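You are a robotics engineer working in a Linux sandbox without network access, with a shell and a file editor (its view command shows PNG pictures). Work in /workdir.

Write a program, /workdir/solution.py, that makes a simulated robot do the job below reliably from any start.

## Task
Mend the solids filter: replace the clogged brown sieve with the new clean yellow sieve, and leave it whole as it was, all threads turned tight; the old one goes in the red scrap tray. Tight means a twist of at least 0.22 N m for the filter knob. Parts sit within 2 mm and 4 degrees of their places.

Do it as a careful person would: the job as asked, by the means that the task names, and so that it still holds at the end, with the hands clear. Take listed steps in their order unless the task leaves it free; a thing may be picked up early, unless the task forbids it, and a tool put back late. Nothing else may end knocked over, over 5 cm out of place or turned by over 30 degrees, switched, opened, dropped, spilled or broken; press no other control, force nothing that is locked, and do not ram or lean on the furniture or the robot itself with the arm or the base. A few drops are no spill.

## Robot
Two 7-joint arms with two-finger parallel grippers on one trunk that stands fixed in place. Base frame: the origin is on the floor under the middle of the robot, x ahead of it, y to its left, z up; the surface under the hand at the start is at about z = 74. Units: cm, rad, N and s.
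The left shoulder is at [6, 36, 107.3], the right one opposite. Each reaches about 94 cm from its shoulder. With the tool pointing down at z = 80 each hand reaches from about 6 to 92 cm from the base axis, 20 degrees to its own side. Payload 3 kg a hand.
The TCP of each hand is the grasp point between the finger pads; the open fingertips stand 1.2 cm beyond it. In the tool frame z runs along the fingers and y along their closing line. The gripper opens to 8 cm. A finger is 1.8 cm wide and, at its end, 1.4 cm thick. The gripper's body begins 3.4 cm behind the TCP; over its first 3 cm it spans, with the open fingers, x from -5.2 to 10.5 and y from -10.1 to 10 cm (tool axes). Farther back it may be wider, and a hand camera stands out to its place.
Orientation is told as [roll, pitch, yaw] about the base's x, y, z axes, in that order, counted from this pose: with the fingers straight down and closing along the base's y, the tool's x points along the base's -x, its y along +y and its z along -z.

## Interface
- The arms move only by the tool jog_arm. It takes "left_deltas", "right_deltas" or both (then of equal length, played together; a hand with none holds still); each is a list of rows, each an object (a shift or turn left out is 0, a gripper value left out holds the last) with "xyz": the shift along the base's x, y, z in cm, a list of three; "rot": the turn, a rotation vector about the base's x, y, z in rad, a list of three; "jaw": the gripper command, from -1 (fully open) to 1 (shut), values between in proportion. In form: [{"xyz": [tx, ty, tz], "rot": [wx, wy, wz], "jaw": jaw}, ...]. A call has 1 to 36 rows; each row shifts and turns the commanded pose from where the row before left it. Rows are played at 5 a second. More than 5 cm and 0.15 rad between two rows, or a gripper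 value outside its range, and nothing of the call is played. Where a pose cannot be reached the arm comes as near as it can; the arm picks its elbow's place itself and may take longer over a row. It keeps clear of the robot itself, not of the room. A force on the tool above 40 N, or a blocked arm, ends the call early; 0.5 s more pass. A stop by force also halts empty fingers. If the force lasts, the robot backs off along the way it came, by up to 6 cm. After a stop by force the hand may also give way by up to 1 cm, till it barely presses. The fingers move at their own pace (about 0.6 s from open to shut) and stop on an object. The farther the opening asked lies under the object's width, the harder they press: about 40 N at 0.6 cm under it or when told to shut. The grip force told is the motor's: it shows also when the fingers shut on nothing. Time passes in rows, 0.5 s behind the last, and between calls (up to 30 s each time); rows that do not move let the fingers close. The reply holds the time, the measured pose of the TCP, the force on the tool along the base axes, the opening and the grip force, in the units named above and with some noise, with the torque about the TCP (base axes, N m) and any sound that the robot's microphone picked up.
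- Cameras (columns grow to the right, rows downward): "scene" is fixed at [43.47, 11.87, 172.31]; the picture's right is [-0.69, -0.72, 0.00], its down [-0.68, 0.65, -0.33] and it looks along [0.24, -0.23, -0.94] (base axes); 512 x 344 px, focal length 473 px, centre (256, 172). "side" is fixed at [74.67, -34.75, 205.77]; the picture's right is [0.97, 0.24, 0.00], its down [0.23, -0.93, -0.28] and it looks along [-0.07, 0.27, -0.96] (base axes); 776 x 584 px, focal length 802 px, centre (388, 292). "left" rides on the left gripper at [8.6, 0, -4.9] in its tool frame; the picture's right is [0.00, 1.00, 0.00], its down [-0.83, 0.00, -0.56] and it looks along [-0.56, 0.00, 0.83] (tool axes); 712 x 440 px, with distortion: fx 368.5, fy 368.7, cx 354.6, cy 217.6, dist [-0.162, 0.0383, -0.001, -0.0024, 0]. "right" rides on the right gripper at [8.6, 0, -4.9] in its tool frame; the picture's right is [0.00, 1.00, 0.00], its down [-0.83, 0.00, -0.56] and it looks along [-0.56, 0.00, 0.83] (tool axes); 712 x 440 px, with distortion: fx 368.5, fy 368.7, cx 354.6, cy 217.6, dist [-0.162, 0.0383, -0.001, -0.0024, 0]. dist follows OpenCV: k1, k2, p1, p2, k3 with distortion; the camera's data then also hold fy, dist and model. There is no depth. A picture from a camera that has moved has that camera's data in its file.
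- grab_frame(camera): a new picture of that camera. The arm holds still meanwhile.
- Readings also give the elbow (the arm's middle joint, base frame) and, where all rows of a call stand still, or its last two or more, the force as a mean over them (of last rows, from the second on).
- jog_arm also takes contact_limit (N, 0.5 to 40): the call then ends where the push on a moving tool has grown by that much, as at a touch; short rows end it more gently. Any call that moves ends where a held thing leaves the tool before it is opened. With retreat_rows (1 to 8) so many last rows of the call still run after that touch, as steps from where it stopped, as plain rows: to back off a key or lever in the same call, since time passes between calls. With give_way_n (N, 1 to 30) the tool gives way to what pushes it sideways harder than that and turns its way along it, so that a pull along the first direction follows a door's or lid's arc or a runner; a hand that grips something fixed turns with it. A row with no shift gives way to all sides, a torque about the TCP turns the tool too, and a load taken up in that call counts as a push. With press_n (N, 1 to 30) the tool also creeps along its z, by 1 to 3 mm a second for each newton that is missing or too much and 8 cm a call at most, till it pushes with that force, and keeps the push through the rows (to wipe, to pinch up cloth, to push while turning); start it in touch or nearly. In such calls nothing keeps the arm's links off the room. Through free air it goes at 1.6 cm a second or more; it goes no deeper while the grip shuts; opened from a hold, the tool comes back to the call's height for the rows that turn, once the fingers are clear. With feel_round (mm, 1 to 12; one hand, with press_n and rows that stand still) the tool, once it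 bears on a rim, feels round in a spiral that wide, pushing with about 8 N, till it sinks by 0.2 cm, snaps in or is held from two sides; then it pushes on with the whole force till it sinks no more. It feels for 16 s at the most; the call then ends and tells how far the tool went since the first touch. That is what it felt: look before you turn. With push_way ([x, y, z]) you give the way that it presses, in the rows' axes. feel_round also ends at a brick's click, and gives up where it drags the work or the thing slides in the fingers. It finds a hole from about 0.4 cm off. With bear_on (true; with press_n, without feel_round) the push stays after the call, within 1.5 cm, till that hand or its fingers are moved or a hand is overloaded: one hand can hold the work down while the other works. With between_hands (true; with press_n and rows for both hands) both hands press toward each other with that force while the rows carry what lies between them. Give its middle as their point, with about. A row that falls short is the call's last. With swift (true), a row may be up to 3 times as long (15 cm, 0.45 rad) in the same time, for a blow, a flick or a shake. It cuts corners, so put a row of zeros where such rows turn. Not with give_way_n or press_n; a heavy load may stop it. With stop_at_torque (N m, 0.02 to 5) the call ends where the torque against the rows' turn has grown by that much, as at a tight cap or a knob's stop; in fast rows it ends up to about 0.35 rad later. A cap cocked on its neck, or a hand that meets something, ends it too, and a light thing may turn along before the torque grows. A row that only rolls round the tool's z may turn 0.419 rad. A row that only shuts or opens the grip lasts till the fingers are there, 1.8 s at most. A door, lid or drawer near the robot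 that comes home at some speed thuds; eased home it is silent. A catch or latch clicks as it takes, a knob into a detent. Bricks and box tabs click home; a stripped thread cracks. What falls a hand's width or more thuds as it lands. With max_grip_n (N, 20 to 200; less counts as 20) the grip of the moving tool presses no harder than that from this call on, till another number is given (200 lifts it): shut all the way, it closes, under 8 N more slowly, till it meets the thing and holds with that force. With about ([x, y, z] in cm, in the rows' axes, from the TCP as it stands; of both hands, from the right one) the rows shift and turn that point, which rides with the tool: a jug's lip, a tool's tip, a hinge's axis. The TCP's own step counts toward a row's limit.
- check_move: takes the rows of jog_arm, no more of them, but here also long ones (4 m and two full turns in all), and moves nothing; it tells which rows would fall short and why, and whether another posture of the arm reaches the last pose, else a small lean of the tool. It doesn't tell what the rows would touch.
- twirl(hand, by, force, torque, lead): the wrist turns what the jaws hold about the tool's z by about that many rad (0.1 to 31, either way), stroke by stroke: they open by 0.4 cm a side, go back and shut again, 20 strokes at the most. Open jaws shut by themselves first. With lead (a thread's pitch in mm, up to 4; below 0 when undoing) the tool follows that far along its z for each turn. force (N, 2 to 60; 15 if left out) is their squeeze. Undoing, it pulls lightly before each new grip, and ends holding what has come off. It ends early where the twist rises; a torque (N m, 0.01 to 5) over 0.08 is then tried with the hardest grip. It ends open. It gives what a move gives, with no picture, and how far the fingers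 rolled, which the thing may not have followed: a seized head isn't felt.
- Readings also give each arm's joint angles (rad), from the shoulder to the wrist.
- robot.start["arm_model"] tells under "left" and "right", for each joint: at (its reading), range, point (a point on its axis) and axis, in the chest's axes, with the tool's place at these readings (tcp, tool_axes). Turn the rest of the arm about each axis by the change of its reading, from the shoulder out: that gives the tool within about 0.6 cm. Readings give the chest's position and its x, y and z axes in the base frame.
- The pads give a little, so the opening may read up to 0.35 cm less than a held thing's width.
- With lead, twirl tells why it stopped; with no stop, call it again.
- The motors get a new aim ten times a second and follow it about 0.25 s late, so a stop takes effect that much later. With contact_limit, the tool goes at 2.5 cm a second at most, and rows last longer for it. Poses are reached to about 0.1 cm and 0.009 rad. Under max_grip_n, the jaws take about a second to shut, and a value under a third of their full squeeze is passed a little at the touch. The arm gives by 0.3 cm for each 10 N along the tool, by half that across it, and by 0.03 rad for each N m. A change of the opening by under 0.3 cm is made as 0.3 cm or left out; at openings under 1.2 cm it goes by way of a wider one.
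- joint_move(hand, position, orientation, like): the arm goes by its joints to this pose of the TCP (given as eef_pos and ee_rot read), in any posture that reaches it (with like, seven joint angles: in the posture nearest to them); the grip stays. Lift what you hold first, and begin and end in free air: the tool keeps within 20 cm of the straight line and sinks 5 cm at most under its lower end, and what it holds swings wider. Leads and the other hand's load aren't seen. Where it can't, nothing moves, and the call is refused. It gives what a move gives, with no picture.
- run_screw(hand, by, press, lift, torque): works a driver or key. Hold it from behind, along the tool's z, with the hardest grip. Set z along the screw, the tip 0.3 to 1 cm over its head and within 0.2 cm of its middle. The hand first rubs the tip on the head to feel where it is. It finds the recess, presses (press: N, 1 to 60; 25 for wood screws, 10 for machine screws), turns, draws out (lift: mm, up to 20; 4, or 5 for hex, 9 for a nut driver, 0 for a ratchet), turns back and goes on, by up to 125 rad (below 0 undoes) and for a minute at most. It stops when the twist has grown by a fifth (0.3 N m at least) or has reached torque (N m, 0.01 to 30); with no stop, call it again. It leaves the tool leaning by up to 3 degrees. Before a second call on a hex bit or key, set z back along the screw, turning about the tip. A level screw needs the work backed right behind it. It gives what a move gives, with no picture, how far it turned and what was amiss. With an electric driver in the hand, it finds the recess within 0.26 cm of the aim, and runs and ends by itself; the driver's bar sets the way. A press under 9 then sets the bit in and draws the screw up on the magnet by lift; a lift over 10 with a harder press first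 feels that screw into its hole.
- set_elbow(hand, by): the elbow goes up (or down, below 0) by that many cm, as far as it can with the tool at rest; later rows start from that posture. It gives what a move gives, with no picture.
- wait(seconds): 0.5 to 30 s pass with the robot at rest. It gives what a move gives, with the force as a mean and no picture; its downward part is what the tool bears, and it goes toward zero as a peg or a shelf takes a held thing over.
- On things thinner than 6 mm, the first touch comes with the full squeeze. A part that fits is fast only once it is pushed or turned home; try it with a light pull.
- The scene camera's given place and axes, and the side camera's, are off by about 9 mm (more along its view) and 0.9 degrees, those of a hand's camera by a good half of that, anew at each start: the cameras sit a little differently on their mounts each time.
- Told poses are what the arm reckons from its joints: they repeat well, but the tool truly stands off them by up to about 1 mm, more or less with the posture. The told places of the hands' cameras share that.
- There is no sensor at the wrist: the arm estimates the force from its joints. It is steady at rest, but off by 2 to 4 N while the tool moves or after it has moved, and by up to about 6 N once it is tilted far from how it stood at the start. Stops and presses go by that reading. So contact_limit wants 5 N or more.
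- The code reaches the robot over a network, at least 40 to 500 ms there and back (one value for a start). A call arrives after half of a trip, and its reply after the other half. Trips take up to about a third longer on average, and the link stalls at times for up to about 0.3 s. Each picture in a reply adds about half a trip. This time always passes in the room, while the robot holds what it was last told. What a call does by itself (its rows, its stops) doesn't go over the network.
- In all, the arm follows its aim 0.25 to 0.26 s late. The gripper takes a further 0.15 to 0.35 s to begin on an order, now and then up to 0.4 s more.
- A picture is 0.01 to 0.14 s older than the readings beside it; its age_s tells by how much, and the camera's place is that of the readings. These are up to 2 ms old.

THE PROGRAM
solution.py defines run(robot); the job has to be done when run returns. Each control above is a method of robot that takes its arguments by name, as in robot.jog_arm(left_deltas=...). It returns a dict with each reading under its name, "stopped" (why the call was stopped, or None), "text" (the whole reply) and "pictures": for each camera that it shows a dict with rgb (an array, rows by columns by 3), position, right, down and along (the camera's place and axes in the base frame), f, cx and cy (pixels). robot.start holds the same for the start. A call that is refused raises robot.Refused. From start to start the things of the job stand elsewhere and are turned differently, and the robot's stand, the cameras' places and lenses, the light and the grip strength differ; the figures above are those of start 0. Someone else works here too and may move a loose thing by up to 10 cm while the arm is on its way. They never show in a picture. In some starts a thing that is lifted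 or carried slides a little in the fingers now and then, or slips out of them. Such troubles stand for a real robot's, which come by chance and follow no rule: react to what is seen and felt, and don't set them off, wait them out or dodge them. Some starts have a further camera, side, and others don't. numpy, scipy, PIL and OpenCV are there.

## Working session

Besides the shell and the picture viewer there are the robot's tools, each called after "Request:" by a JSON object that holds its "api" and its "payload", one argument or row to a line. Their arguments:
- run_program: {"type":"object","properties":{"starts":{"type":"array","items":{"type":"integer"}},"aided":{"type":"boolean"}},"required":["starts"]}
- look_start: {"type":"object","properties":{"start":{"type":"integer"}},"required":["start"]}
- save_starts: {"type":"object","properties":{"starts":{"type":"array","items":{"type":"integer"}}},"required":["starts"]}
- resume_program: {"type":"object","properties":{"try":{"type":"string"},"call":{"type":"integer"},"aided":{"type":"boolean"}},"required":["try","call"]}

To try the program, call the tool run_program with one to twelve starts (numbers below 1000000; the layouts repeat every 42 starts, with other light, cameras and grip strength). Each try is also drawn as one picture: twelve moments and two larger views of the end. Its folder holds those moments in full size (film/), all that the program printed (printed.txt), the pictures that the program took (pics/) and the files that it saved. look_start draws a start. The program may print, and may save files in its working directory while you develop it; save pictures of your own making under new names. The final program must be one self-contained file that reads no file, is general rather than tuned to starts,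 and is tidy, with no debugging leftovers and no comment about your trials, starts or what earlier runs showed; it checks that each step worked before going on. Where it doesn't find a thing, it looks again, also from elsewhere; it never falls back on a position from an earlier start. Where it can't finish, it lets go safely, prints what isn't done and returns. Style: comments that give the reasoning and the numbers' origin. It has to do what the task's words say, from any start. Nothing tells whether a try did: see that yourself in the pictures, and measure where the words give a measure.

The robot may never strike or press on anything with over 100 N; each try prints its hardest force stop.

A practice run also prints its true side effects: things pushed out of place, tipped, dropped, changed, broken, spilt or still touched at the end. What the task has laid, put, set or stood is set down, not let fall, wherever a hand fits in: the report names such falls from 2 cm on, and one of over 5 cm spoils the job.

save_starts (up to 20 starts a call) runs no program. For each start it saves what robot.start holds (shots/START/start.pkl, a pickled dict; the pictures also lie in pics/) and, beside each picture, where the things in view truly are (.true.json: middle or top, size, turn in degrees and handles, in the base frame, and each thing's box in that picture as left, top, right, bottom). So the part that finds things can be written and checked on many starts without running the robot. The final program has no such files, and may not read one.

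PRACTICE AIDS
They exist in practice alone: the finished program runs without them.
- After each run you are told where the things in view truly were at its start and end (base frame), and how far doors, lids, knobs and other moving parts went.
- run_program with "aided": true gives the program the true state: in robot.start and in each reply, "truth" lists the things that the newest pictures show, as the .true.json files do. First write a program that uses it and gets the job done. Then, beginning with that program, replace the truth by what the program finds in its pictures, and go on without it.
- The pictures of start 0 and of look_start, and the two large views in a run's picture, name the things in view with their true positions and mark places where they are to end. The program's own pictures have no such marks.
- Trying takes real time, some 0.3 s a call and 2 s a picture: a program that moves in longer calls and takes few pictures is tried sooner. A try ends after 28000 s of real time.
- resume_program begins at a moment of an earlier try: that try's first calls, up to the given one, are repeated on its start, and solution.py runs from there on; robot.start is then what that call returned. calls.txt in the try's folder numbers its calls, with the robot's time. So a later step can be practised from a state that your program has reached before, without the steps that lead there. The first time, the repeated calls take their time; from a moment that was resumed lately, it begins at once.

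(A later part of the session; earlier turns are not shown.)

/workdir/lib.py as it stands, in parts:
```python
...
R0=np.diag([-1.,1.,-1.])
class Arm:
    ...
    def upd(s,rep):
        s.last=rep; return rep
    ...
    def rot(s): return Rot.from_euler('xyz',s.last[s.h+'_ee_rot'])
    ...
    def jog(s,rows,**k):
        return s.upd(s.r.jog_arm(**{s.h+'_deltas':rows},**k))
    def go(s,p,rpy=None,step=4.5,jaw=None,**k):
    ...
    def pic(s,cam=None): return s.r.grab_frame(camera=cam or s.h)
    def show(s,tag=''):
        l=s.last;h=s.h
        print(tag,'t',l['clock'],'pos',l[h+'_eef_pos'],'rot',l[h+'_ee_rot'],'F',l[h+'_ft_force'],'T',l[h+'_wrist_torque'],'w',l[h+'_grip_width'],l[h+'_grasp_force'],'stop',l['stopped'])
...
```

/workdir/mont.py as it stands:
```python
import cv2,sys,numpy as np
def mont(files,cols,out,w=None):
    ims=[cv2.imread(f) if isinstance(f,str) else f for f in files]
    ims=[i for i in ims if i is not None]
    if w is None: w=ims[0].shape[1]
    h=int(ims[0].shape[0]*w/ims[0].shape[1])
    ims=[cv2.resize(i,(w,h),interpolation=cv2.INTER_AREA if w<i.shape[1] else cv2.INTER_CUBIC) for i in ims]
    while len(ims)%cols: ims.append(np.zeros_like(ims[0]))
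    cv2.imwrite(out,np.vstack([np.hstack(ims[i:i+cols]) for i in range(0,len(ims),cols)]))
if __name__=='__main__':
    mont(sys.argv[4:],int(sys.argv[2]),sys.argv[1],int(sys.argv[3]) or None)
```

Request:
{"api": "run_program", "payload": {
  "starts": [0],
  "aided": true
}}

```text
start 0: the program ran to its end; ended at 163 s after 102 calls; force stops 0; side effects: none; picture: runs/007_start0/film.png
truly, at the start (base frame, cm): clean yellow sieve middle [58.2, 18.1, 77.4], turned -152.0 degrees; blue baffle middle [68.1, -1.5, 83.1], turned -90.0 degrees; clear filter lid middle [68.1, -1.5, 84.5], turned -90.0 degrees; filter knob middle [68.1, -1.5, 87.0], turned -90.0 degrees; clogged brown sieve middle [68.1, -1.5, 79.8], turned -90.0 degrees; filter scrap top [65.6, -25.0, 75.4], turned -90.0 degrees; red scrap tray middle [65.6, -25.0, 76.5], turned -90.0 degrees; solids filter bowl middle [68.1, -1.5, 81.2], turned -90.0 degrees
truly, at the end (base frame, cm): clean yellow sieve middle [58.2, 18.1, 77.4], turned -151.0 degrees; blue baffle middle [47.2, 2.0, 74.9], turned -84.0 degrees; clear filter lid middle [46.9, -10.0, 75.6], turned -91.0 degrees; filter knob middle [47.2, -21.9, 74.8], turned -111.0 degrees; clogged brown sieve middle [68.1, -1.5, 79.8], turned -90.0 degrees; filter scrap top [65.6, -25.0, 75.4], turned -90.0 degrees; solids filter bowl middle [68.1, -1.5, 81.2], turned -90.0 degrees; work board middle [71.1, -1.5, 74.8], turned -90.0 degrees; red scrap tray middle [65.6, -25.0, 76.5], turned -90.0 degrees; leaflet middle [98.1, -1.5, 87.3], turned -90.0 degrees
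 [-0.004, 0.0, 0.004] F [0.9, 2.1, -2.3] T [-0.16, 0.0, 0.0] w 2.97 27.2 stop None
lifted t 123.5 pos [68.13, -1.54, 92.65] rot [-0.004, 0.0, 0.004] F [0.0, 2.3, -1.9] T [-0.26, 0.13, 0.05] w 2.97 27.8 stop None
   truth blue baffle [68.2, -1.5, 83.1] -90.0 0
   truth clear filter lid [68.2, -1.6, 91.1] -90.0 0
   truth solids filter bowl [68.1, -1.5, 81.2] -90.0 0
put t 130.5 pos [46.92, -9.95, 77.27] rot [0.006, 0.0, -0.005] F [0.2, 2.3, -1.0] T [-0.26, 0.05, 0.09] w 2.97 27.2 stop stopped in row 8 (right hand): the force on the tool changed by as much as was asked; the commanded pose now lies on the row's line, as far along as the tool got
   truth blue baffle [68.2, -1.5, 83.1] -90.0 0
   truth clear filter lid [46.9, -10.0, 75.7] -91.0 0
   truth filter knob [47.2, -21.9, 74.8] -111.0 0
   truth solids filter bowl [68.1, -1.5, 81.2] -90.0 0
   truth blue baffle [68.2, -1.5, 83.1] -90.0 0
   truth clear filter lid [46.9, -10.0, 75.6] -91.0 0
   truth filter knob [47.2, -21.9, 74.8] -111.0 0
   truth solids filter bowl [68.1, -1.5, 81.2] -90.0 0
baffle t 142.9 pos [68.09, -1.48, 84.04] rot [-0.002, 0.002, 0.002] F [1.1, 3.5, -1.2] T [-0.32, -0.01, 0.06] w 4.02 0.0 stop stopped in row 10 (right hand): the force on the tool changed by as much as was asked; the commanded pose now lies on the row's line, as far along as the tool got
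gripped t 146.0 pos [68.09, -1.46, 84.28] rot [-0.002, 0.002, 0.002] F [-0.5, 3.1, -1.5] T [-0.35, 0.04, 0.01] w 2.32 26.9 stop None
lifted t 149.9 pos [68.08, -1.47, 91.33] rot [-0.002, 0.002, 0.002] F [-0.6, 2.2, -2.5] T [-0.22, -0.03, 0.05] w 2.32 27.0 stop None
   truth clean yellow sieve [58.2, 18.1, 77.4] -151.0 0
   truth blue baffle [68.1, -1.5, 90.1] -89.0 0
   truth clogged brown sieve [68.1, -1.5, 79.8] -90.0 0
put t 156.0 pos [47.09, 2.04, 76.09] rot [-0.002, 0.002, 0.002] F [-0.7, 3.3, -1.9] T [-0.33, -0.13, 0.0] w 2.3 26.7 stop stopped in row 7 (right hand): the force on the tool changed by as much as was asked; the commanded pose now lies on the row's line, as far along as the tool got
   truth blue baffle [47.2, 2.0, 74.9] -84.0 0
   truth clear filter lid [46.9, -10.0, 75.6] -91.0 0
   truth filter knob [47.2, -21.9, 74.8] -111.0 0
   truth solids filter bowl [68.1, -1.5, 81.2] -90.0 0
   truth blue baffle [47.2, 2.0, 74.9] -84.0 0
   truth clear filter lid [46.9, -10.0, 75.6] -91.0 0
   truth filter knob [47.2, -21.9, 74.8] -111.0 0
   truth solids filter bowl [68.1, -1.5, 81.2] -90.0 0
real 225.02328515052795
```

```bash
cd /workdir; cat runs/007*/printed.txt
```

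```text
above t 3.6 pos [68.11, -1.57, 92.9] rot [-0.003, 0.003, 0.0] F [0.4, 2.9, -1.3] T [-0.15, -0.04, 0.04] w 7.99 0.0 stop None
rolled t 7.0 pos [68.13, -1.51, 92.98] rot [0.003, -0.007, -2.079] F [0.5, 1.5, -2.5] T [-0.16, 0.03, -0.09] w 7.99 0.2 stop None
rolled t 9.1 pos [68.12, -1.5, 92.99] rot [0.005, 0.004, 2.389] F [0.3, 2.1, -0.3] T [-0.25, 0.06, 0.04] w 7.99 0.2 stop None
rolled t 11.2 pos [68.14, -1.59, 92.91] rot [0.0, 0.003, 0.593] F [-1.3, 2.4, -2.0] T [-0.33, -0.11, 0.09] w 7.99 0.1 stop None
rolled t 13.1 pos [68.07, -1.55, 92.97] rot [-0.005, 0.002, -1.009] F [-1.3, 1.6, -4.2] T [-0.07, -0.1, 0.04] w 7.99 0.1 stop None
at t 14.9 pos [68.13, -1.48, 87.74] rot [-0.005, 0.003, -1.0] F [0.7, 1.4, -1.0] T [0.03, 0.03, 0.02] w 5.51 0.0 stop None
grip t 16.6 pos [68.08, -1.52, 87.64] rot [-0.005, 0.003, -1.002] F [-3.2, 1.9, 0.3] T [-0.37, -0.08, 0.02] w 3.83 27.1 stop None
turned t 20.1 pos [68.1, -1.5, 87.78] rot [-0.003, -0.003, -2.079] F [-3.8, 1.9, 1.1] T [-0.25, -0.22, 0.08] w 3.83 27.5 stop None
back t 25.2 pos [68.16, -1.54, 87.77] rot [-0.007, 0.002, -1.007] F [0.3, 1.3, -1.5] T [-0.08, 0.27, 0.03] w 5.24 0.1 stop None
real 28.089540243148804
grip t 27.0 pos [68.11, -1.54, 87.77] rot [-0.007, 0.0, -1.0] F [-3.4, 0.3, -0.8] T [-0.14, 0.04, 0.06] w 3.94 27.5 stop None
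turned t 30.3 pos [68.08, -1.51, 87.89] rot [0.0, -0.007, -2.075] F [-3.8, -1.0, 0.9] T [-0.27, 0.04, -0.05] w 3.94 26.8 stop None
back t 35.7 pos [68.15, -1.45, 87.92] rot [-0.002, 0.005, -1.012] F [0.7, 1.5, -1.4] T [-0.16, 0.06, -0.05] w 5.24 0.0 stop None
real 48.92889213562012
grip t 37.2 pos [68.07, -1.42, 87.89] rot [0.0, 0.003, -1.004] F [-3.3, 2.5, -2.3] T [-0.08, -0.07, 0.05] w 3.67 27.8 stop None
turned t 40.6 pos [68.15, -1.39, 87.98] rot [-0.002, 0.0, -2.079] F [-1.0, 2.7, 2.3] T [-0.31, 0.06, -0.04] w 3.67 27.8 stop None
back t 45.6 pos [68.14, -1.4, 87.97] rot [-0.007, 0.002, -1.002] F [0.4, 1.7, 0.2] T [-0.02, 0.03, 0.08] w 5.16 0.0 stop None
real 69.4644627571106
grip t 47.2 pos [68.12, -1.44, 87.96] rot [-0.007, 0.002, -1.0] F [-1.3, 2.6, 0.8] T [-0.12, -0.11, 0.04] w 3.92 26.9 stop None
turned t 50.5 pos [68.11, -1.43, 88.07] rot [0.0, -0.002, -2.081] F [0.8, 1.6, 1.9] T [-0.13, 0.21, 0.2] w 3.92 27.1 stop None
back t 55.4 pos [68.14, -1.47, 88.07] rot [-0.002, 0.0, -1.006] F [-0.8, 2.1, -1.2] T [-0.36, -0.04, -0.01] w 5.21 0.1 stop None
real 85.32544612884521
grip t 57.2 pos [68.1, -1.44, 88.1] rot [-0.002, 0.0, -1.002] F [0.0, 2.8, -1.3] T [-0.39, 0.14, -0.02] w 3.86 27.1 stop None
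turned t 60.5 pos [68.12, -1.43, 88.21] rot [-0.003, -0.005, -2.082] F [-1.4, -0.3, 2.8] T [-0.01, 0.04, 0.03] w 3.86 26.7 stop None
back t 65.4 pos [68.17, -1.45, 88.17] rot [-0.003, 0.002, -1.009] F [1.6, 3.5, -2.0] T [-0.37, 0.23, 0.09] w 5.16 0.0 stop None
real 103.46158528327942
grip t 67.0 pos [68.13, -1.48, 88.16] rot [-0.004, 0.002, -1.001] F [0.2, 1.6, -1.6] T [-0.23, 0.07, 0.02] w 3.75 26.9 stop None
turned t 70.3 pos [68.09, -1.46, 88.29] rot [-0.003, -0.005, -2.082] F [0.0, 4.3, 2.6] T [-0.39, -0.09, 0.03] w 3.75 26.8 stop None
pull t 71.8 pos [68.05, -1.48, 88.29] rot [-0.005, -0.007, -2.083] F [-0.8, 0.8, -0.1] T [-0.26, 0.12, 0.11] w 3.73 26.7 stop stopped in row 3 (right hand): the force on the tool changed by as much as was asked; the commanded pose now lies on the row's line, as far along as the tool got
   truth filter knob [68.1, -1.5, 87.6] -101.0 0
   truth solids filter bowl [68.1, -1.5, 81.2] -90.0 0
back t 77.8 pos [68.15, -1.49, 88.33] rot [-0.007, 0.002, -1.009] F [-0.2, 1.3, -1.6] T [-0.05, -0.02, 0.03] w 5.24 0.0 stop None
real 129.79601311683655
grip t 79.4 pos [68.07, -1.44, 88.36] rot [-0.009, 0.002, -1.002] F [-2.1, 3.2, -0.8] T [-0.22, 0.01, 0.08] w 3.94 26.9 stop None
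turned t 82.8 pos [68.08, -1.46, 88.47] rot [-0.005, -0.004, -2.081] F [-0.2, 1.6, 1.0] T [-0.15, -0.01, -0.08] w 3.94 27.4 stop None
pull t 84.3 pos [68.05, -1.5, 88.47] rot [-0.005, -0.005, -2.084] F [-1.2, 0.3, -1.9] T [-0.13, 0.0, -0.06] w 3.94 27.5 stop stopped in row 3 (right hand): the force on the tool changed by as much as was asked; the commanded pose now lies on the row's line, as far along as the tool got
   truth filter knob [68.1, -1.5, 87.7] -163.0 0
   truth solids filter bowl [68.1, -1.5, 81.2] -90.0 0
back t 90.3 pos [68.15, -1.5, 88.38] rot [-0.009, 0.004, -1.009] F [0.6, 1.3, -1.9] T [-0.1, 0.0, -0.01] w 5.24 0.1 stop None
real 150.37992191314697
grip t 91.9 pos [68.07, -1.45, 88.45] rot [-0.012, -0.002, -0.998] F [-3.9, 1.8, -2.6] T [-0.2, 0.2, -0.11] w 3.78 27.4 stop None
turned t 95.2 pos [68.11, -1.41, 88.51] rot [0.001, -0.005, -2.082] F [0.0, 2.3, -0.1] T [-0.23, -0.01, 0.01] w 3.78 27.0 stop None
pull t 96.6 pos [68.11, -1.45, 89.06] rot [0.0, -0.007, -2.086] F [0.9, 3.1, -3.2] T [-0.36, 0.11, -0.09] w 3.78 27.0 stop None
   truth filter knob [68.1, -1.5, 88.3] 134.0 1
   truth solids filter bowl [68.1, -1.5, 81.2] -90.0 0
up t 102.4 pos [68.12, -1.49, 91.96] rot [-0.004, 0.002, -0.005] F [0.2, 1.7, -1.4] T [-0.3, 0.06, 0.13] w 3.73 25.1 stop None
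   truth filter knob [68.2, -1.5, 91.2] -110.0 1
put t 108.8 pos [47.08, -21.93, 75.56] rot [0.002, -0.005, -0.005] F [0.0, 1.9, -1.5] T [-0.13, -0.01, 0.02] w 3.7 24.4 stop stopped in row 8 (right hand): the force on the tool changed by as much as was asked; the commanded pose now lies on the row's line, as far along as the tool got
   truth blue baffle [68.2, -1.5, 83.1] -90.0 0
   truth clear filter lid [68.2, -1.5, 84.5] -90.0 0
   truth filter knob [47.2, -21.9, 74.8] -111.0 0
   truth solids filter bowl [68.1, -1.5, 81.2] -90.0 0
   truth blue baffle [68.2, -1.5, 83.1] -90.0 0
   truth clear filter lid [68.2, -1.5, 84.5] -90.0 0
   truth filter knob [47.2, -21.9, 74.8] -111.0 0
   truth solids filter bowl [68.1, -1.5, 81.2] -90.0 0
lid t 117.5 pos [68.07, -1.51, 86.23] rot [-0.004, 0.0, 0.004] F [-0.1, 2.1, -1.2] T [-0.12, -0.04, 0.03] w 5.0 0.1 stop None
gripped t 119.8 pos [68.11, -1.57, 86.1] rot [-0.004, 0.0, 0.004] F [0.9, 2.1, -2.3] T [-0.16, 0.0, 0.0] w 2.97 27.2 stop None
lifted t 123.5 pos [68.13, -1.54, 92.65] rot [-0.004, 0.0, 0.004] F [0.0, 2.3, -1.9] T [-0.26, 0.13, 0.05] w 2.97 27.8 stop None
   truth blue baffle [68.2, -1.5, 83.1] -90.0 0
   truth clear filter lid [68.2, -1.6, 91.1] -90.0 0
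   truth solids filter bowl [68.1, -1.5, 81.2] -90.0 0
put t 130.5 pos [46.92, -9.95, 77.27] rot [0.006, 0.0, -0.005] F [0.2, 2.3, -1.0] T [-0.26, 0.05, 0.09] w 2.97 27.2 stop stopped in row 8 (right hand): the force on the tool changed by as much as was asked; the commanded pose now lies on the row's line, as far along as the tool got
   truth blue baffle [68.2, -1.5, 83.1] -90.0 0
   truth clear filter lid [46.9, -10.0, 75.7] -91.0 0
   truth filter knob [47.2, -21.9, 74.8] -111.0 0
   truth solids filter bowl [68.1, -1.5, 81.2] -90.0 0
   truth blue baffle [68.2, -1.5, 83.1] -90.0 0
   truth clear filter lid [46.9, -10.0, 75.6] -91.0 0
   truth filter knob [47.2, -21.9, 74.8] -111.0 0
   truth solids filter bowl [68.1, -1.5, 81.2] -90.0 0
baffle t 142.9 pos [68.09, -1.48, 84.04] rot [-0.002, 0.002, 0.002] F [1.1, 3.5, -1.2] T [-0.32, -0.01, 0.06] w 4.02 0.0 stop stopped in row 10 (right hand): the force on the tool changed by as much as was asked; the commanded pose now lies on the row's line, as far along as the tool got
gripped t 146.0 pos [68.09, -1.46, 84.28] rot [-0.002, 0.002, 0.002] F [-0.5, 3.1, -1.5] T [-0.35, 0.04, 0.01] w 2.32 26.9 stop None
lifted t 149.9 pos [68.08, -1.47, 91.33] rot [-0.002, 0.002, 0.002] F [-0.6, 2.2, -2.5] T [-0.22, -0.03, 0.05] w 2.32 27.0 stop None
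   truth clean yellow sieve [58.2, 18.1, 77.4] -151.0 0
   truth blue baffle [68.1, -1.5, 90.1] -89.0 0
   truth clogged brown sieve [68.1, -1.5, 79.8] -90.0 0
put t 156.0 pos [47.09, 2.04, 76.09] rot [-0.002, 0.002, 0.002] F [-0.7, 3.3, -1.9] T [-0.33, -0.13, 0.0] w 2.3 26.7 stop stopped in row 7 (right hand): the force on the tool changed by as much as was asked; the commanded pose now lies on the row's line, as far along as the tool got
   truth blue baffle [47.2, 2.0, 74.9] -84.0 0
   truth clear filter lid [46.9, -10.0, 75.6] -91.0 0
   truth filter knob [47.2, -21.9, 74.8] -111.0 0
   truth solids filter bowl [68.1, -1.5, 81.2] -90.0 0
   truth blue baffle [47.2, 2.0, 74.9] -84.0 0
   truth clear filter lid [46.9, -10.0, 75.6] -91.0 0
   truth filter knob [47.2, -21.9, 74.8] -111.0 0
   truth solids filter bowl [68.1, -1.5, 81.2] -90.0 0
real 225.02328515052795
```

```bash
cd /workdir; ls runs/007_start0/pics/*_right.png | wc -l; python3 mont.py v/m1.png 4 500 $(ls runs/007_start0/pics/*_right.png | tail -20); tail -3 runs/007_start0/calls.txt
```

```text
29
100 161.0 s jog_arm
101 162.8 s jog_arm
102 163.0 s grab_frame
```

View /workdir/v/m1.png

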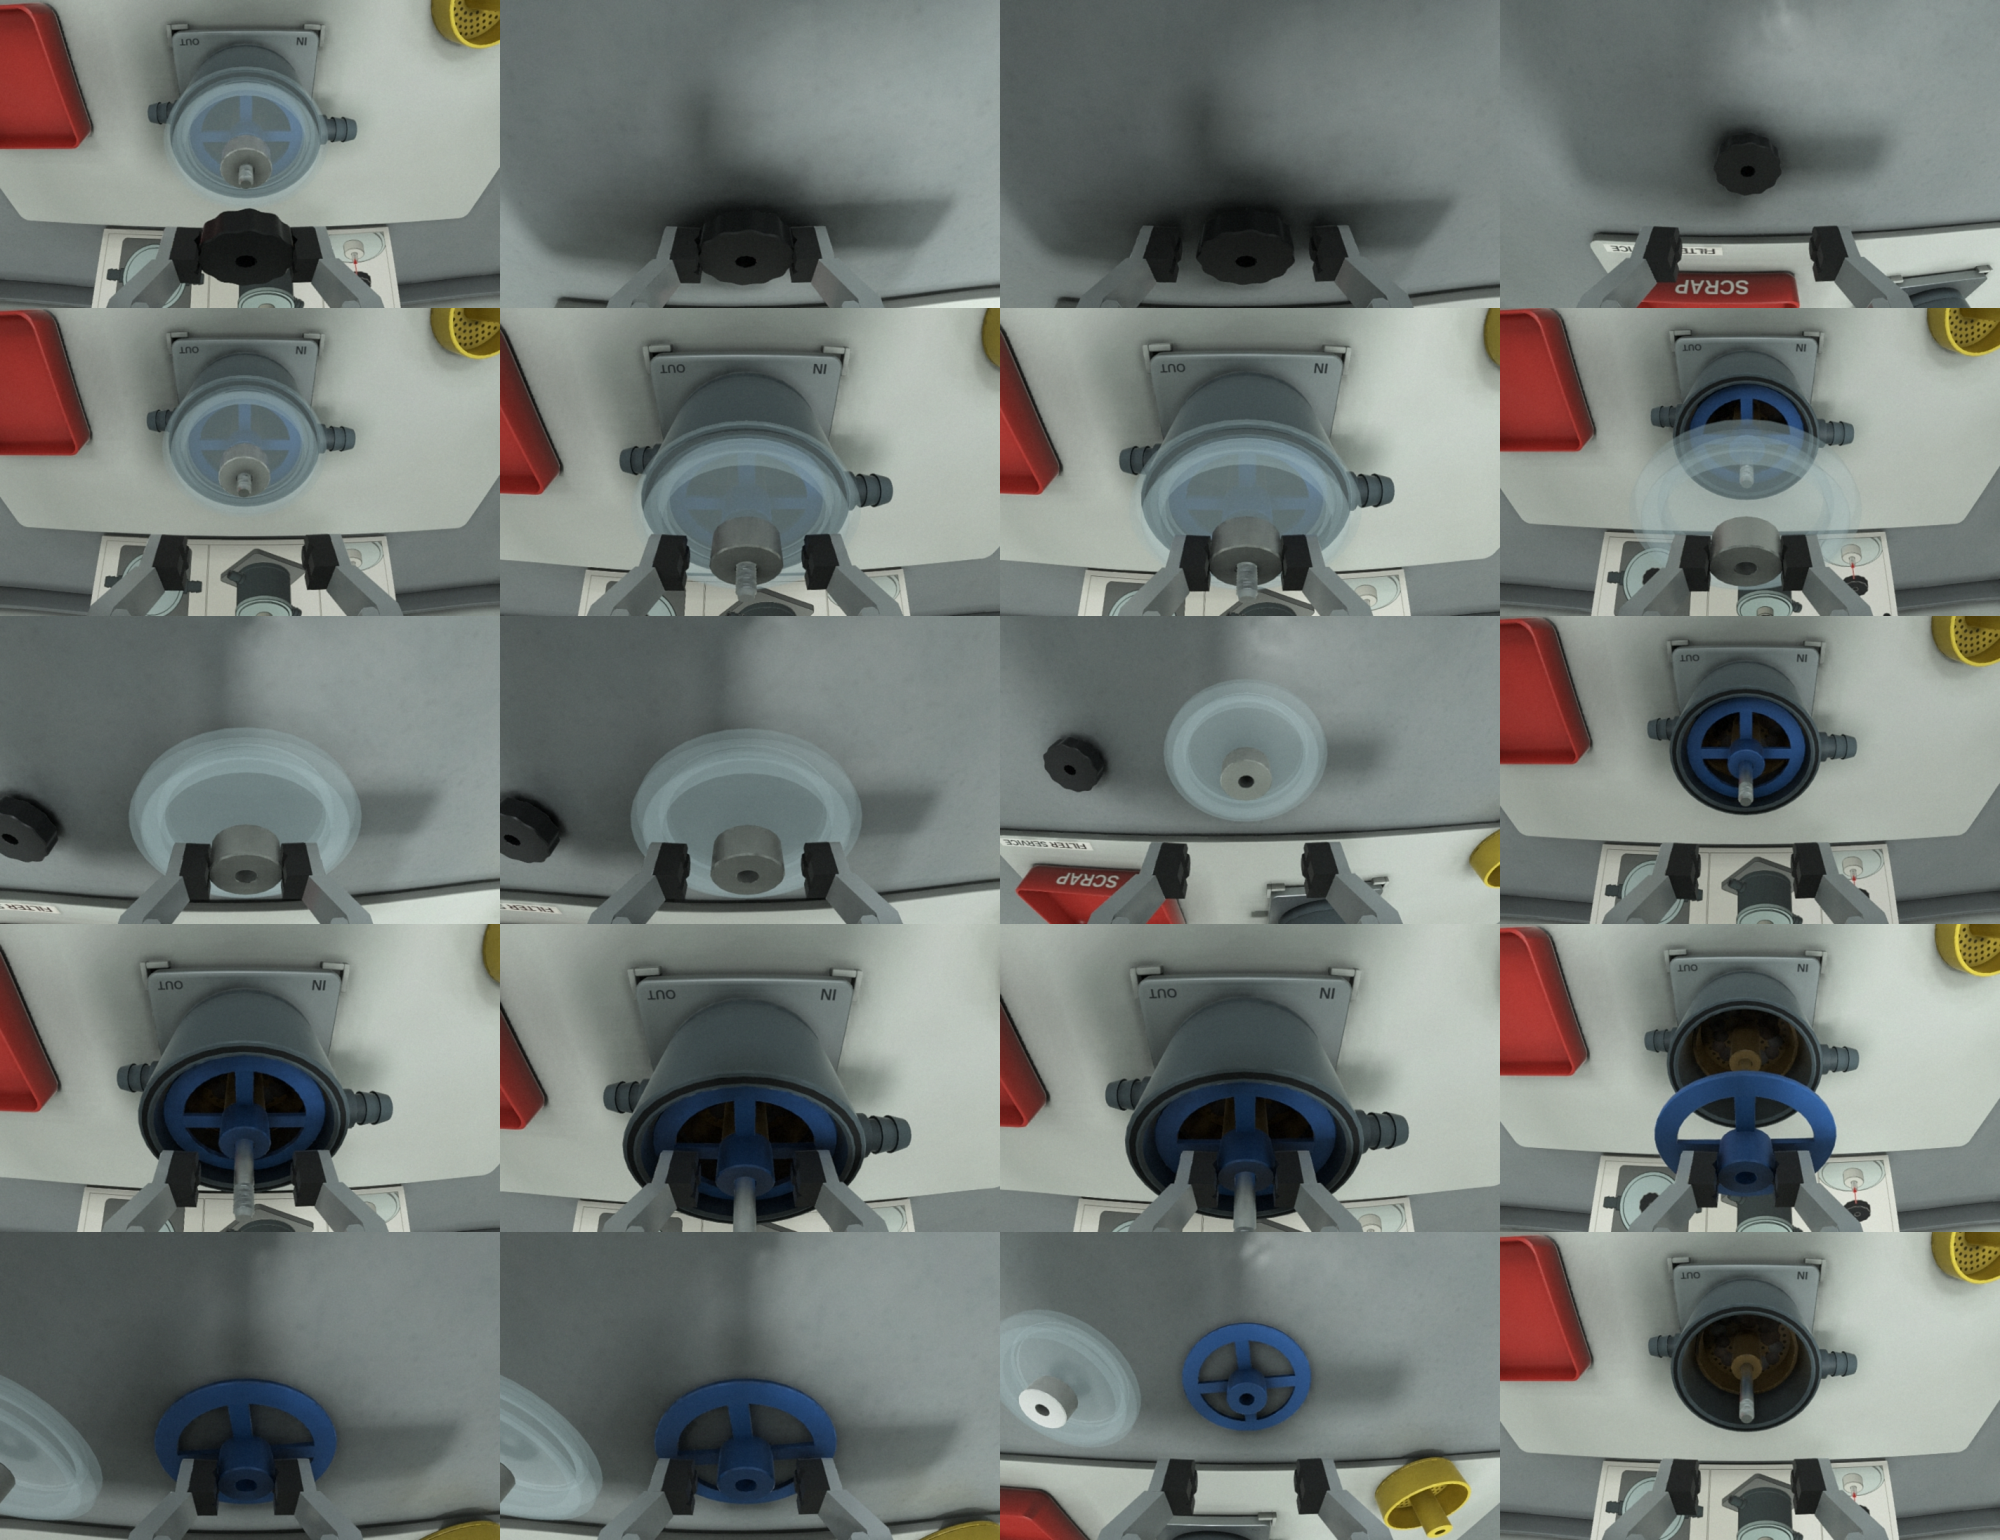

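```bash
cd /workdir; cat >> lib.py <<'E'
def tr(rep,*names):
    for t in rep.get('truth',[]):
        if any(n in t['name'] for n in names): print('   truth',t['name'],t.get('centre'),t.get('yaw'),t.get('tilt'))
def jw(w): return 1-w/4
def roll(A,ang,jaw=None,**k):
    n=math.ceil(abs(ang)/.41); ax=-(A.rot.as_matrix()@R0)[:,2]
    rows=[{'rot':(ax*ang/n).tolist()} for i in range(n)]
    if jaw is not None: rows=[{'jaw':jaw}]+rows
    return A.jog(rows,**k)
E
cat > body.py <<'E'
def run(robot):
    R=Arm(robot,'right'); L=Arm(robot,'left')
    R.upd(robot.wait(seconds=.5)); L.upd(R.last)
    k=np.array([68.1,-1.5])
    R.go([72.7,-1.5,93],[0,.59,0]); R.pic()
    R.go([55,-3,100],[0,0,0],jaw=jw(3)); R.show()
    L.go([55,30,102],[0,0,0]); roll(L,-1.57); L.go([55,19,108],[0,-.98,-1.57]); L.show(); L.pic()
    roll(R,1.57); R.show(); L.go([55,10,108],[0,-.98,-1.57]); L.pic()
    roll(R,1.57); L.pic()
    L.go([50,35,105],[0,0,-1.57])
    R.go([*k,95],[0,0,3.14]); R.pic()
    for th,e in [(0,1.),(0,1.5),(0,2.),(.35,0),(.35,.5),(.5,0),(.5,.4),(.6,0),(.6,.4),(.7,0)]:
        R.go([k[0]-e,k[1],87],[0,th,3.14],step=2,jaw=jw(2.9)); R.go([k[0]-e,k[1],85.3],step=1)
        R.jog([{'xyz':[0,0,-.15]}]*26,contact_limit=5); R.show(f'probe {th} {e}'); tr(R.pic(),'bowl','brown')
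        R.jog([{'xyz':[0,0,1]}]*4)
E
cat lib.py body.py > solution.py
```

```text
(no output)
```

Request:
{"api": "resume_program", "payload": {
  "try": "007_start0",
  "call": 102,
  "aided": true
}}

```text
start 0: the program ran to its end; ended at 267 s after 66 calls; force stops 0; side effects: none; picture: runs/008_start0/film.png
truly, at the start (base frame, cm): clean yellow sieve middle [58.2, 18.1, 77.4], turned -152.0 degrees; blue baffle middle [68.1, -1.5, 83.1], turned -90.0 degrees; clear filter lid middle [68.1, -1.5, 84.5], turned -90.0 degrees; filter knob middle [68.1, -1.5, 87.0], turned -90.0 degrees; clogged brown sieve middle [68.1, -1.5, 79.8], turned -90.0 degrees; filter scrap top [65.6, -25.0, 75.4], turned -90.0 degrees; red scrap tray middle [65.6, -25.0, 76.5], turned -90.0 degrees; solids filter bowl middle [68.1, -1.5, 81.2], turned -90.0 degrees
truly, at the end (base frame, cm): clean yellow sieve middle [58.2, 18.1, 77.4], turned -152.0 degrees; blue baffle middle [47.2, 2.0, 74.9], turned -84.0 degrees; clear filter lid middle [46.9, -10.0, 75.6], turned -91.0 degrees; filter knob middle [47.2, -21.9, 74.8], turned -111.0 degrees; clogged brown sieve middle [68.1, -1.5, 79.8], turned -90.0 degrees; filter scrap top [65.6, -25.0, 75.4], turned -90.0 degrees; solids filter bowl middle [68.1, -1.5, 81.2], turned -90.0 degrees; work board middle [71.1, -1.5, 74.8], turned -90.0 degrees; red scrap tray middle [65.6, -25.0, 76.5], turned -90.0 degrees; leaflet middle [98.1, -1.5, 87.3], turned -90.0 degrees
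 [68.1, -1.5, 79.8] -90.0 0
   truth solids filter bowl [68.1, -1.5, 81.2] -90.0 0
probe 0.35 0.5 t 219.2 pos [67.6, -1.42, 83.74] rot [0.002, 0.351, -3.136] F [-0.8, 3.5, -1.7] T [-0.3, -0.16, -0.22] w 3.0 0.0 stop stopped in row 13 (right hand): the force on the tool changed by as much as was asked; the commanded pose now lies on the row's line, as far along as the tool got
   truth clogged brown sieve [68.1, -1.5, 79.8] -90.0 0
   truth solids filter bowl [68.1, -1.5, 81.2] -90.0 0
probe 0.5 0 t 226.7 pos [68.2, -1.47, 83.77] rot [0.0, 0.499, 3.138] F [-0.8, 2.2, -0.5] T [-0.28, -0.06, -0.13] w 3.0 0.1 stop stopped in row 12 (right hand): the force on the tool changed by as much as was asked; the commanded pose now lies on the row's line, as far along as the tool got
   truth clogged brown sieve [68.1, -1.5, 79.8] -90.0 0
   truth solids filter bowl [68.1, -1.5, 81.2] -90.0 0
probe 0.5 0.4 t 236.2 pos [67.76, -1.49, 82.15] rot [0.0, 0.497, 3.138] F [0.8, 2.7, 0.3] T [-0.25, 0.02, 0.02] w 3.0 0.0 stop stopped in row 23 (right hand): the force on the tool changed by as much as was asked; the commanded pose now lies on the row's line, as far along as the tool got
   truth clogged brown sieve [68.1, -1.5, 79.8] -90.0 0
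   truth solids filter bowl [68.1, -1.5, 81.2] -90.0 0
probe 0.6 0 t 245.8 pos [68.18, -1.49, 82.17] rot [0.0, 0.6, 3.136] F [0.9, 1.1, -1.2] T [-0.15, -0.1, -0.1] w 2.89 0.0 stop stopped in row 24 (right hand): the force on the tool changed by as much as was asked; the commanded pose now lies on the row's line, as far along as the tool got
   truth clogged brown sieve [68.1, -1.5, 79.8] -90.0 0
   truth solids filter bowl [68.1, -1.5, 81.2] -90.0 0
probe 0.6 0.4 t 255.4 pos [67.78, -1.52, 82.34] rot [0.0, 0.6, -3.138] F [-0.8, 1.9, -2.1] T [-0.28, -0.28, -0.06] w 2.89 0.1 stop stopped in row 24 (right hand): the force on the tool changed by as much as was asked; the commanded pose now lies on the row's line, as far along as the tool got
   truth clogged brown sieve [68.1, -1.5, 79.8] -90.0 0
   truth solids filter bowl [68.1, -1.5, 81.2] -90.0 0
probe 0.7 0 t 264.6 pos [68.18, -1.46, 82.43] rot [-0.005, 0.7, 3.136] F [2.2, 0.8, -0.8] T [-0.28, 0.02, -0.01] w 2.89 0.1 stop stopped in row 22 (right hand): the force on the tool changed by as much as was asked; the commanded pose now lies on the row's line, as far along as the tool got
   truth clogged brown sieve [68.1, -1.5, 79.8] -90.0 0
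   truth solids filter bowl [68.1, -1.5, 81.2] -90.0 0
```

```bash
cd /workdir; cut -c1-170 runs/008*/printed.txt; ls runs/008*/pics/*.png | tail -20
```

```text
 t 168.8 pos [54.94, -2.97, 100.07] rot [-0.004, -0.007, -0.002] F [-0.2, 3.1, -0.1] T [-0.39, 0.1, -0.04] w 3.0 0.2 stop None
 t 174.1 pos [55.02, 18.9, 108.09] rot [-0.012, -0.981, -1.555] F [-0.1, 2.2, 0.9] T [0.04, -0.01, -0.03] w 7.99 0.1 stop None
 t 176.0 pos [54.94, -2.95, 99.96] rot [-0.002, 0.009, 1.579] F [-0.6, 2.4, -2.6] T [-0.33, -0.14, -0.08] w 3.0 0.1 stop None
probe 0 1.0 t 189.7 pos [67.15, -1.47, 84.03] rot [0.003, 0.007, 3.14] F [0.2, 2.0, -0.8] T [-0.15, 0.0, -0.08] w 3.0 0.0 stop stopped in row 11 (right hand): the force o
   truth clogged brown sieve [68.1, -1.5, 79.8] -90.0 0
   truth solids filter bowl [68.1, -1.5, 81.2] -90.0 0
probe 0 1.5 t 196.9 pos [66.67, -1.47, 84.02] rot [-0.004, 0.005, 3.14] F [-0.7, 2.8, -1.6] T [-0.24, 0.08, 0.07] w 3.0 0.2 stop stopped in row 12 (right hand): the force
   truth clogged brown sieve [68.1, -1.5, 79.8] -90.0 0
   truth solids filter bowl [68.1, -1.5, 81.2] -90.0 0
probe 0 2.0 t 204.4 pos [66.08, -1.46, 83.82] rot [0.004, 0.005, 3.14] F [-1.1, 0.9, -1.1] T [-0.04, -0.08, 0.08] w 3.0 0.0 stop stopped in row 13 (right hand): the force
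   truth clogged brown sieve [68.1, -1.5, 79.8] -90.0 0
   truth solids filter bowl [68.1, -1.5, 81.2] -90.0 0
probe 0.35 0 t 211.8 pos [68.06, -1.51, 83.91] rot [-0.007, 0.351, 3.136] F [-0.2, 1.5, -1.4] T [-0.13, -0.05, 0.04] w 3.0 0.0 stop stopped in row 11 (right hand): the fo
   truth clogged brown sieve [68.1, -1.5, 79.8] -90.0 0
   truth solids filter bowl [68.1, -1.5, 81.2] -90.0 0
probe 0.35 0.5 t 219.2 pos [67.6, -1.42, 83.74] rot [0.002, 0.351, -3.136] F [-0.8, 3.5, -1.7] T [-0.3, -0.16, -0.22] w 3.0 0.0 stop stopped in row 13 (right hand): the f
   truth clogged brown sieve [68.1, -1.5, 79.8] -90.0 0
   truth solids filter bowl [68.1, -1.5, 81.2] -90.0 0
probe 0.5 0 t 226.7 pos [68.2, -1.47, 83.77] rot [0.0, 0.499, 3.138] F [-0.8, 2.2, -0.5] T [-0.28, -0.06, -0.13] w 3.0 0.1 stop stopped in row 12 (right hand): the force 
   truth clogged brown sieve [68.1, -1.5, 79.8] -90.0 0
   truth solids filter bowl [68.1, -1.5, 81.2] -90.0 0
probe 0.5 0.4 t 236.2 pos [67.76, -1.49, 82.15] rot [0.0, 0.497, 3.138] F [0.8, 2.7, 0.3] T [-0.25, 0.02, 0.02] w 3.0 0.0 stop stopped in row 23 (right hand): the force o
   truth clogged brown sieve [68.1, -1.5, 79.8] -90.0 0
   truth solids filter bowl [68.1, -1.5, 81.2] -90.0 0
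probe 0.6 0 t 245.8 pos [68.18, -1.49, 82.17] rot [0.0, 0.6, 3.136] F [0.9, 1.1, -1.2] T [-0.15, -0.1, -0.1] w 2.89 0.0 stop stopped in row 24 (right hand): the force on 
   truth clogged brown sieve [68.1, -1.5, 79.8] -90.0 0
   truth solids filter bowl [68.1, -1.5, 81.2] -90.0 0
probe 0.6 0.4 t 255.4 pos [67.78, -1.52, 82.34] rot [0.0, 0.6, -3.138] F [-0.8, 1.9, -2.1] T [-0.28, -0.28, -0.06] w 2.89 0.1 stop stopped in row 24 (right hand): the for
   truth clogged brown sieve [68.1, -1.5, 79.8] -90.0 0
   truth solids filter bowl [68.1, -1.5, 81.2] -90.0 0
probe 0.7 0 t 264.6 pos [68.18, -1.46, 82.43] rot [-0.005, 0.7, 3.136] F [2.2, 0.8, -0.8] T [-0.28, 0.02, -0.01] w 2.89 0.1 stop stopped in row 22 (right hand): the force
   truth clogged brown sieve [68.1, -1.5, 79.8] -90.0 0
   truth solids filter bowl [68.1, -1.5, 81.2] -90.0 0
runs/008_start0/pics/128_right.png
runs/008_start0/pics/131_right.png
runs/008_start0/pics/137_left.png
runs/008_start0/pics/140_left.png
runs/008_start0/pics/142_left.png
runs/008_start0/pics/146_right.png
runs/008_start0/pics/150_right.png
runs/008_start0/pics/156_right.png
runs/008_start0/pics/162_right.png
runs/008_start0/pics/167_right.png
runs/008_start0/pics/173_right.png
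runs/008_start0/pics/178_right.png
runs/008_start0/pics/184_right.png
runs/008_start0/pics/190_right.png
runs/008_start0/pics/195_right.png
runs/008_start0/pics/201_right.png
```

```bash
cd /workdir; P=runs/008_start0/pics; python3 mont.py v/m1.png 2 950 $P/137_left.png $P/140_left.png $P/142_left.png $P/131_right.png $P/184_right.png $P/190_right.png
```

```text
(no output)
```

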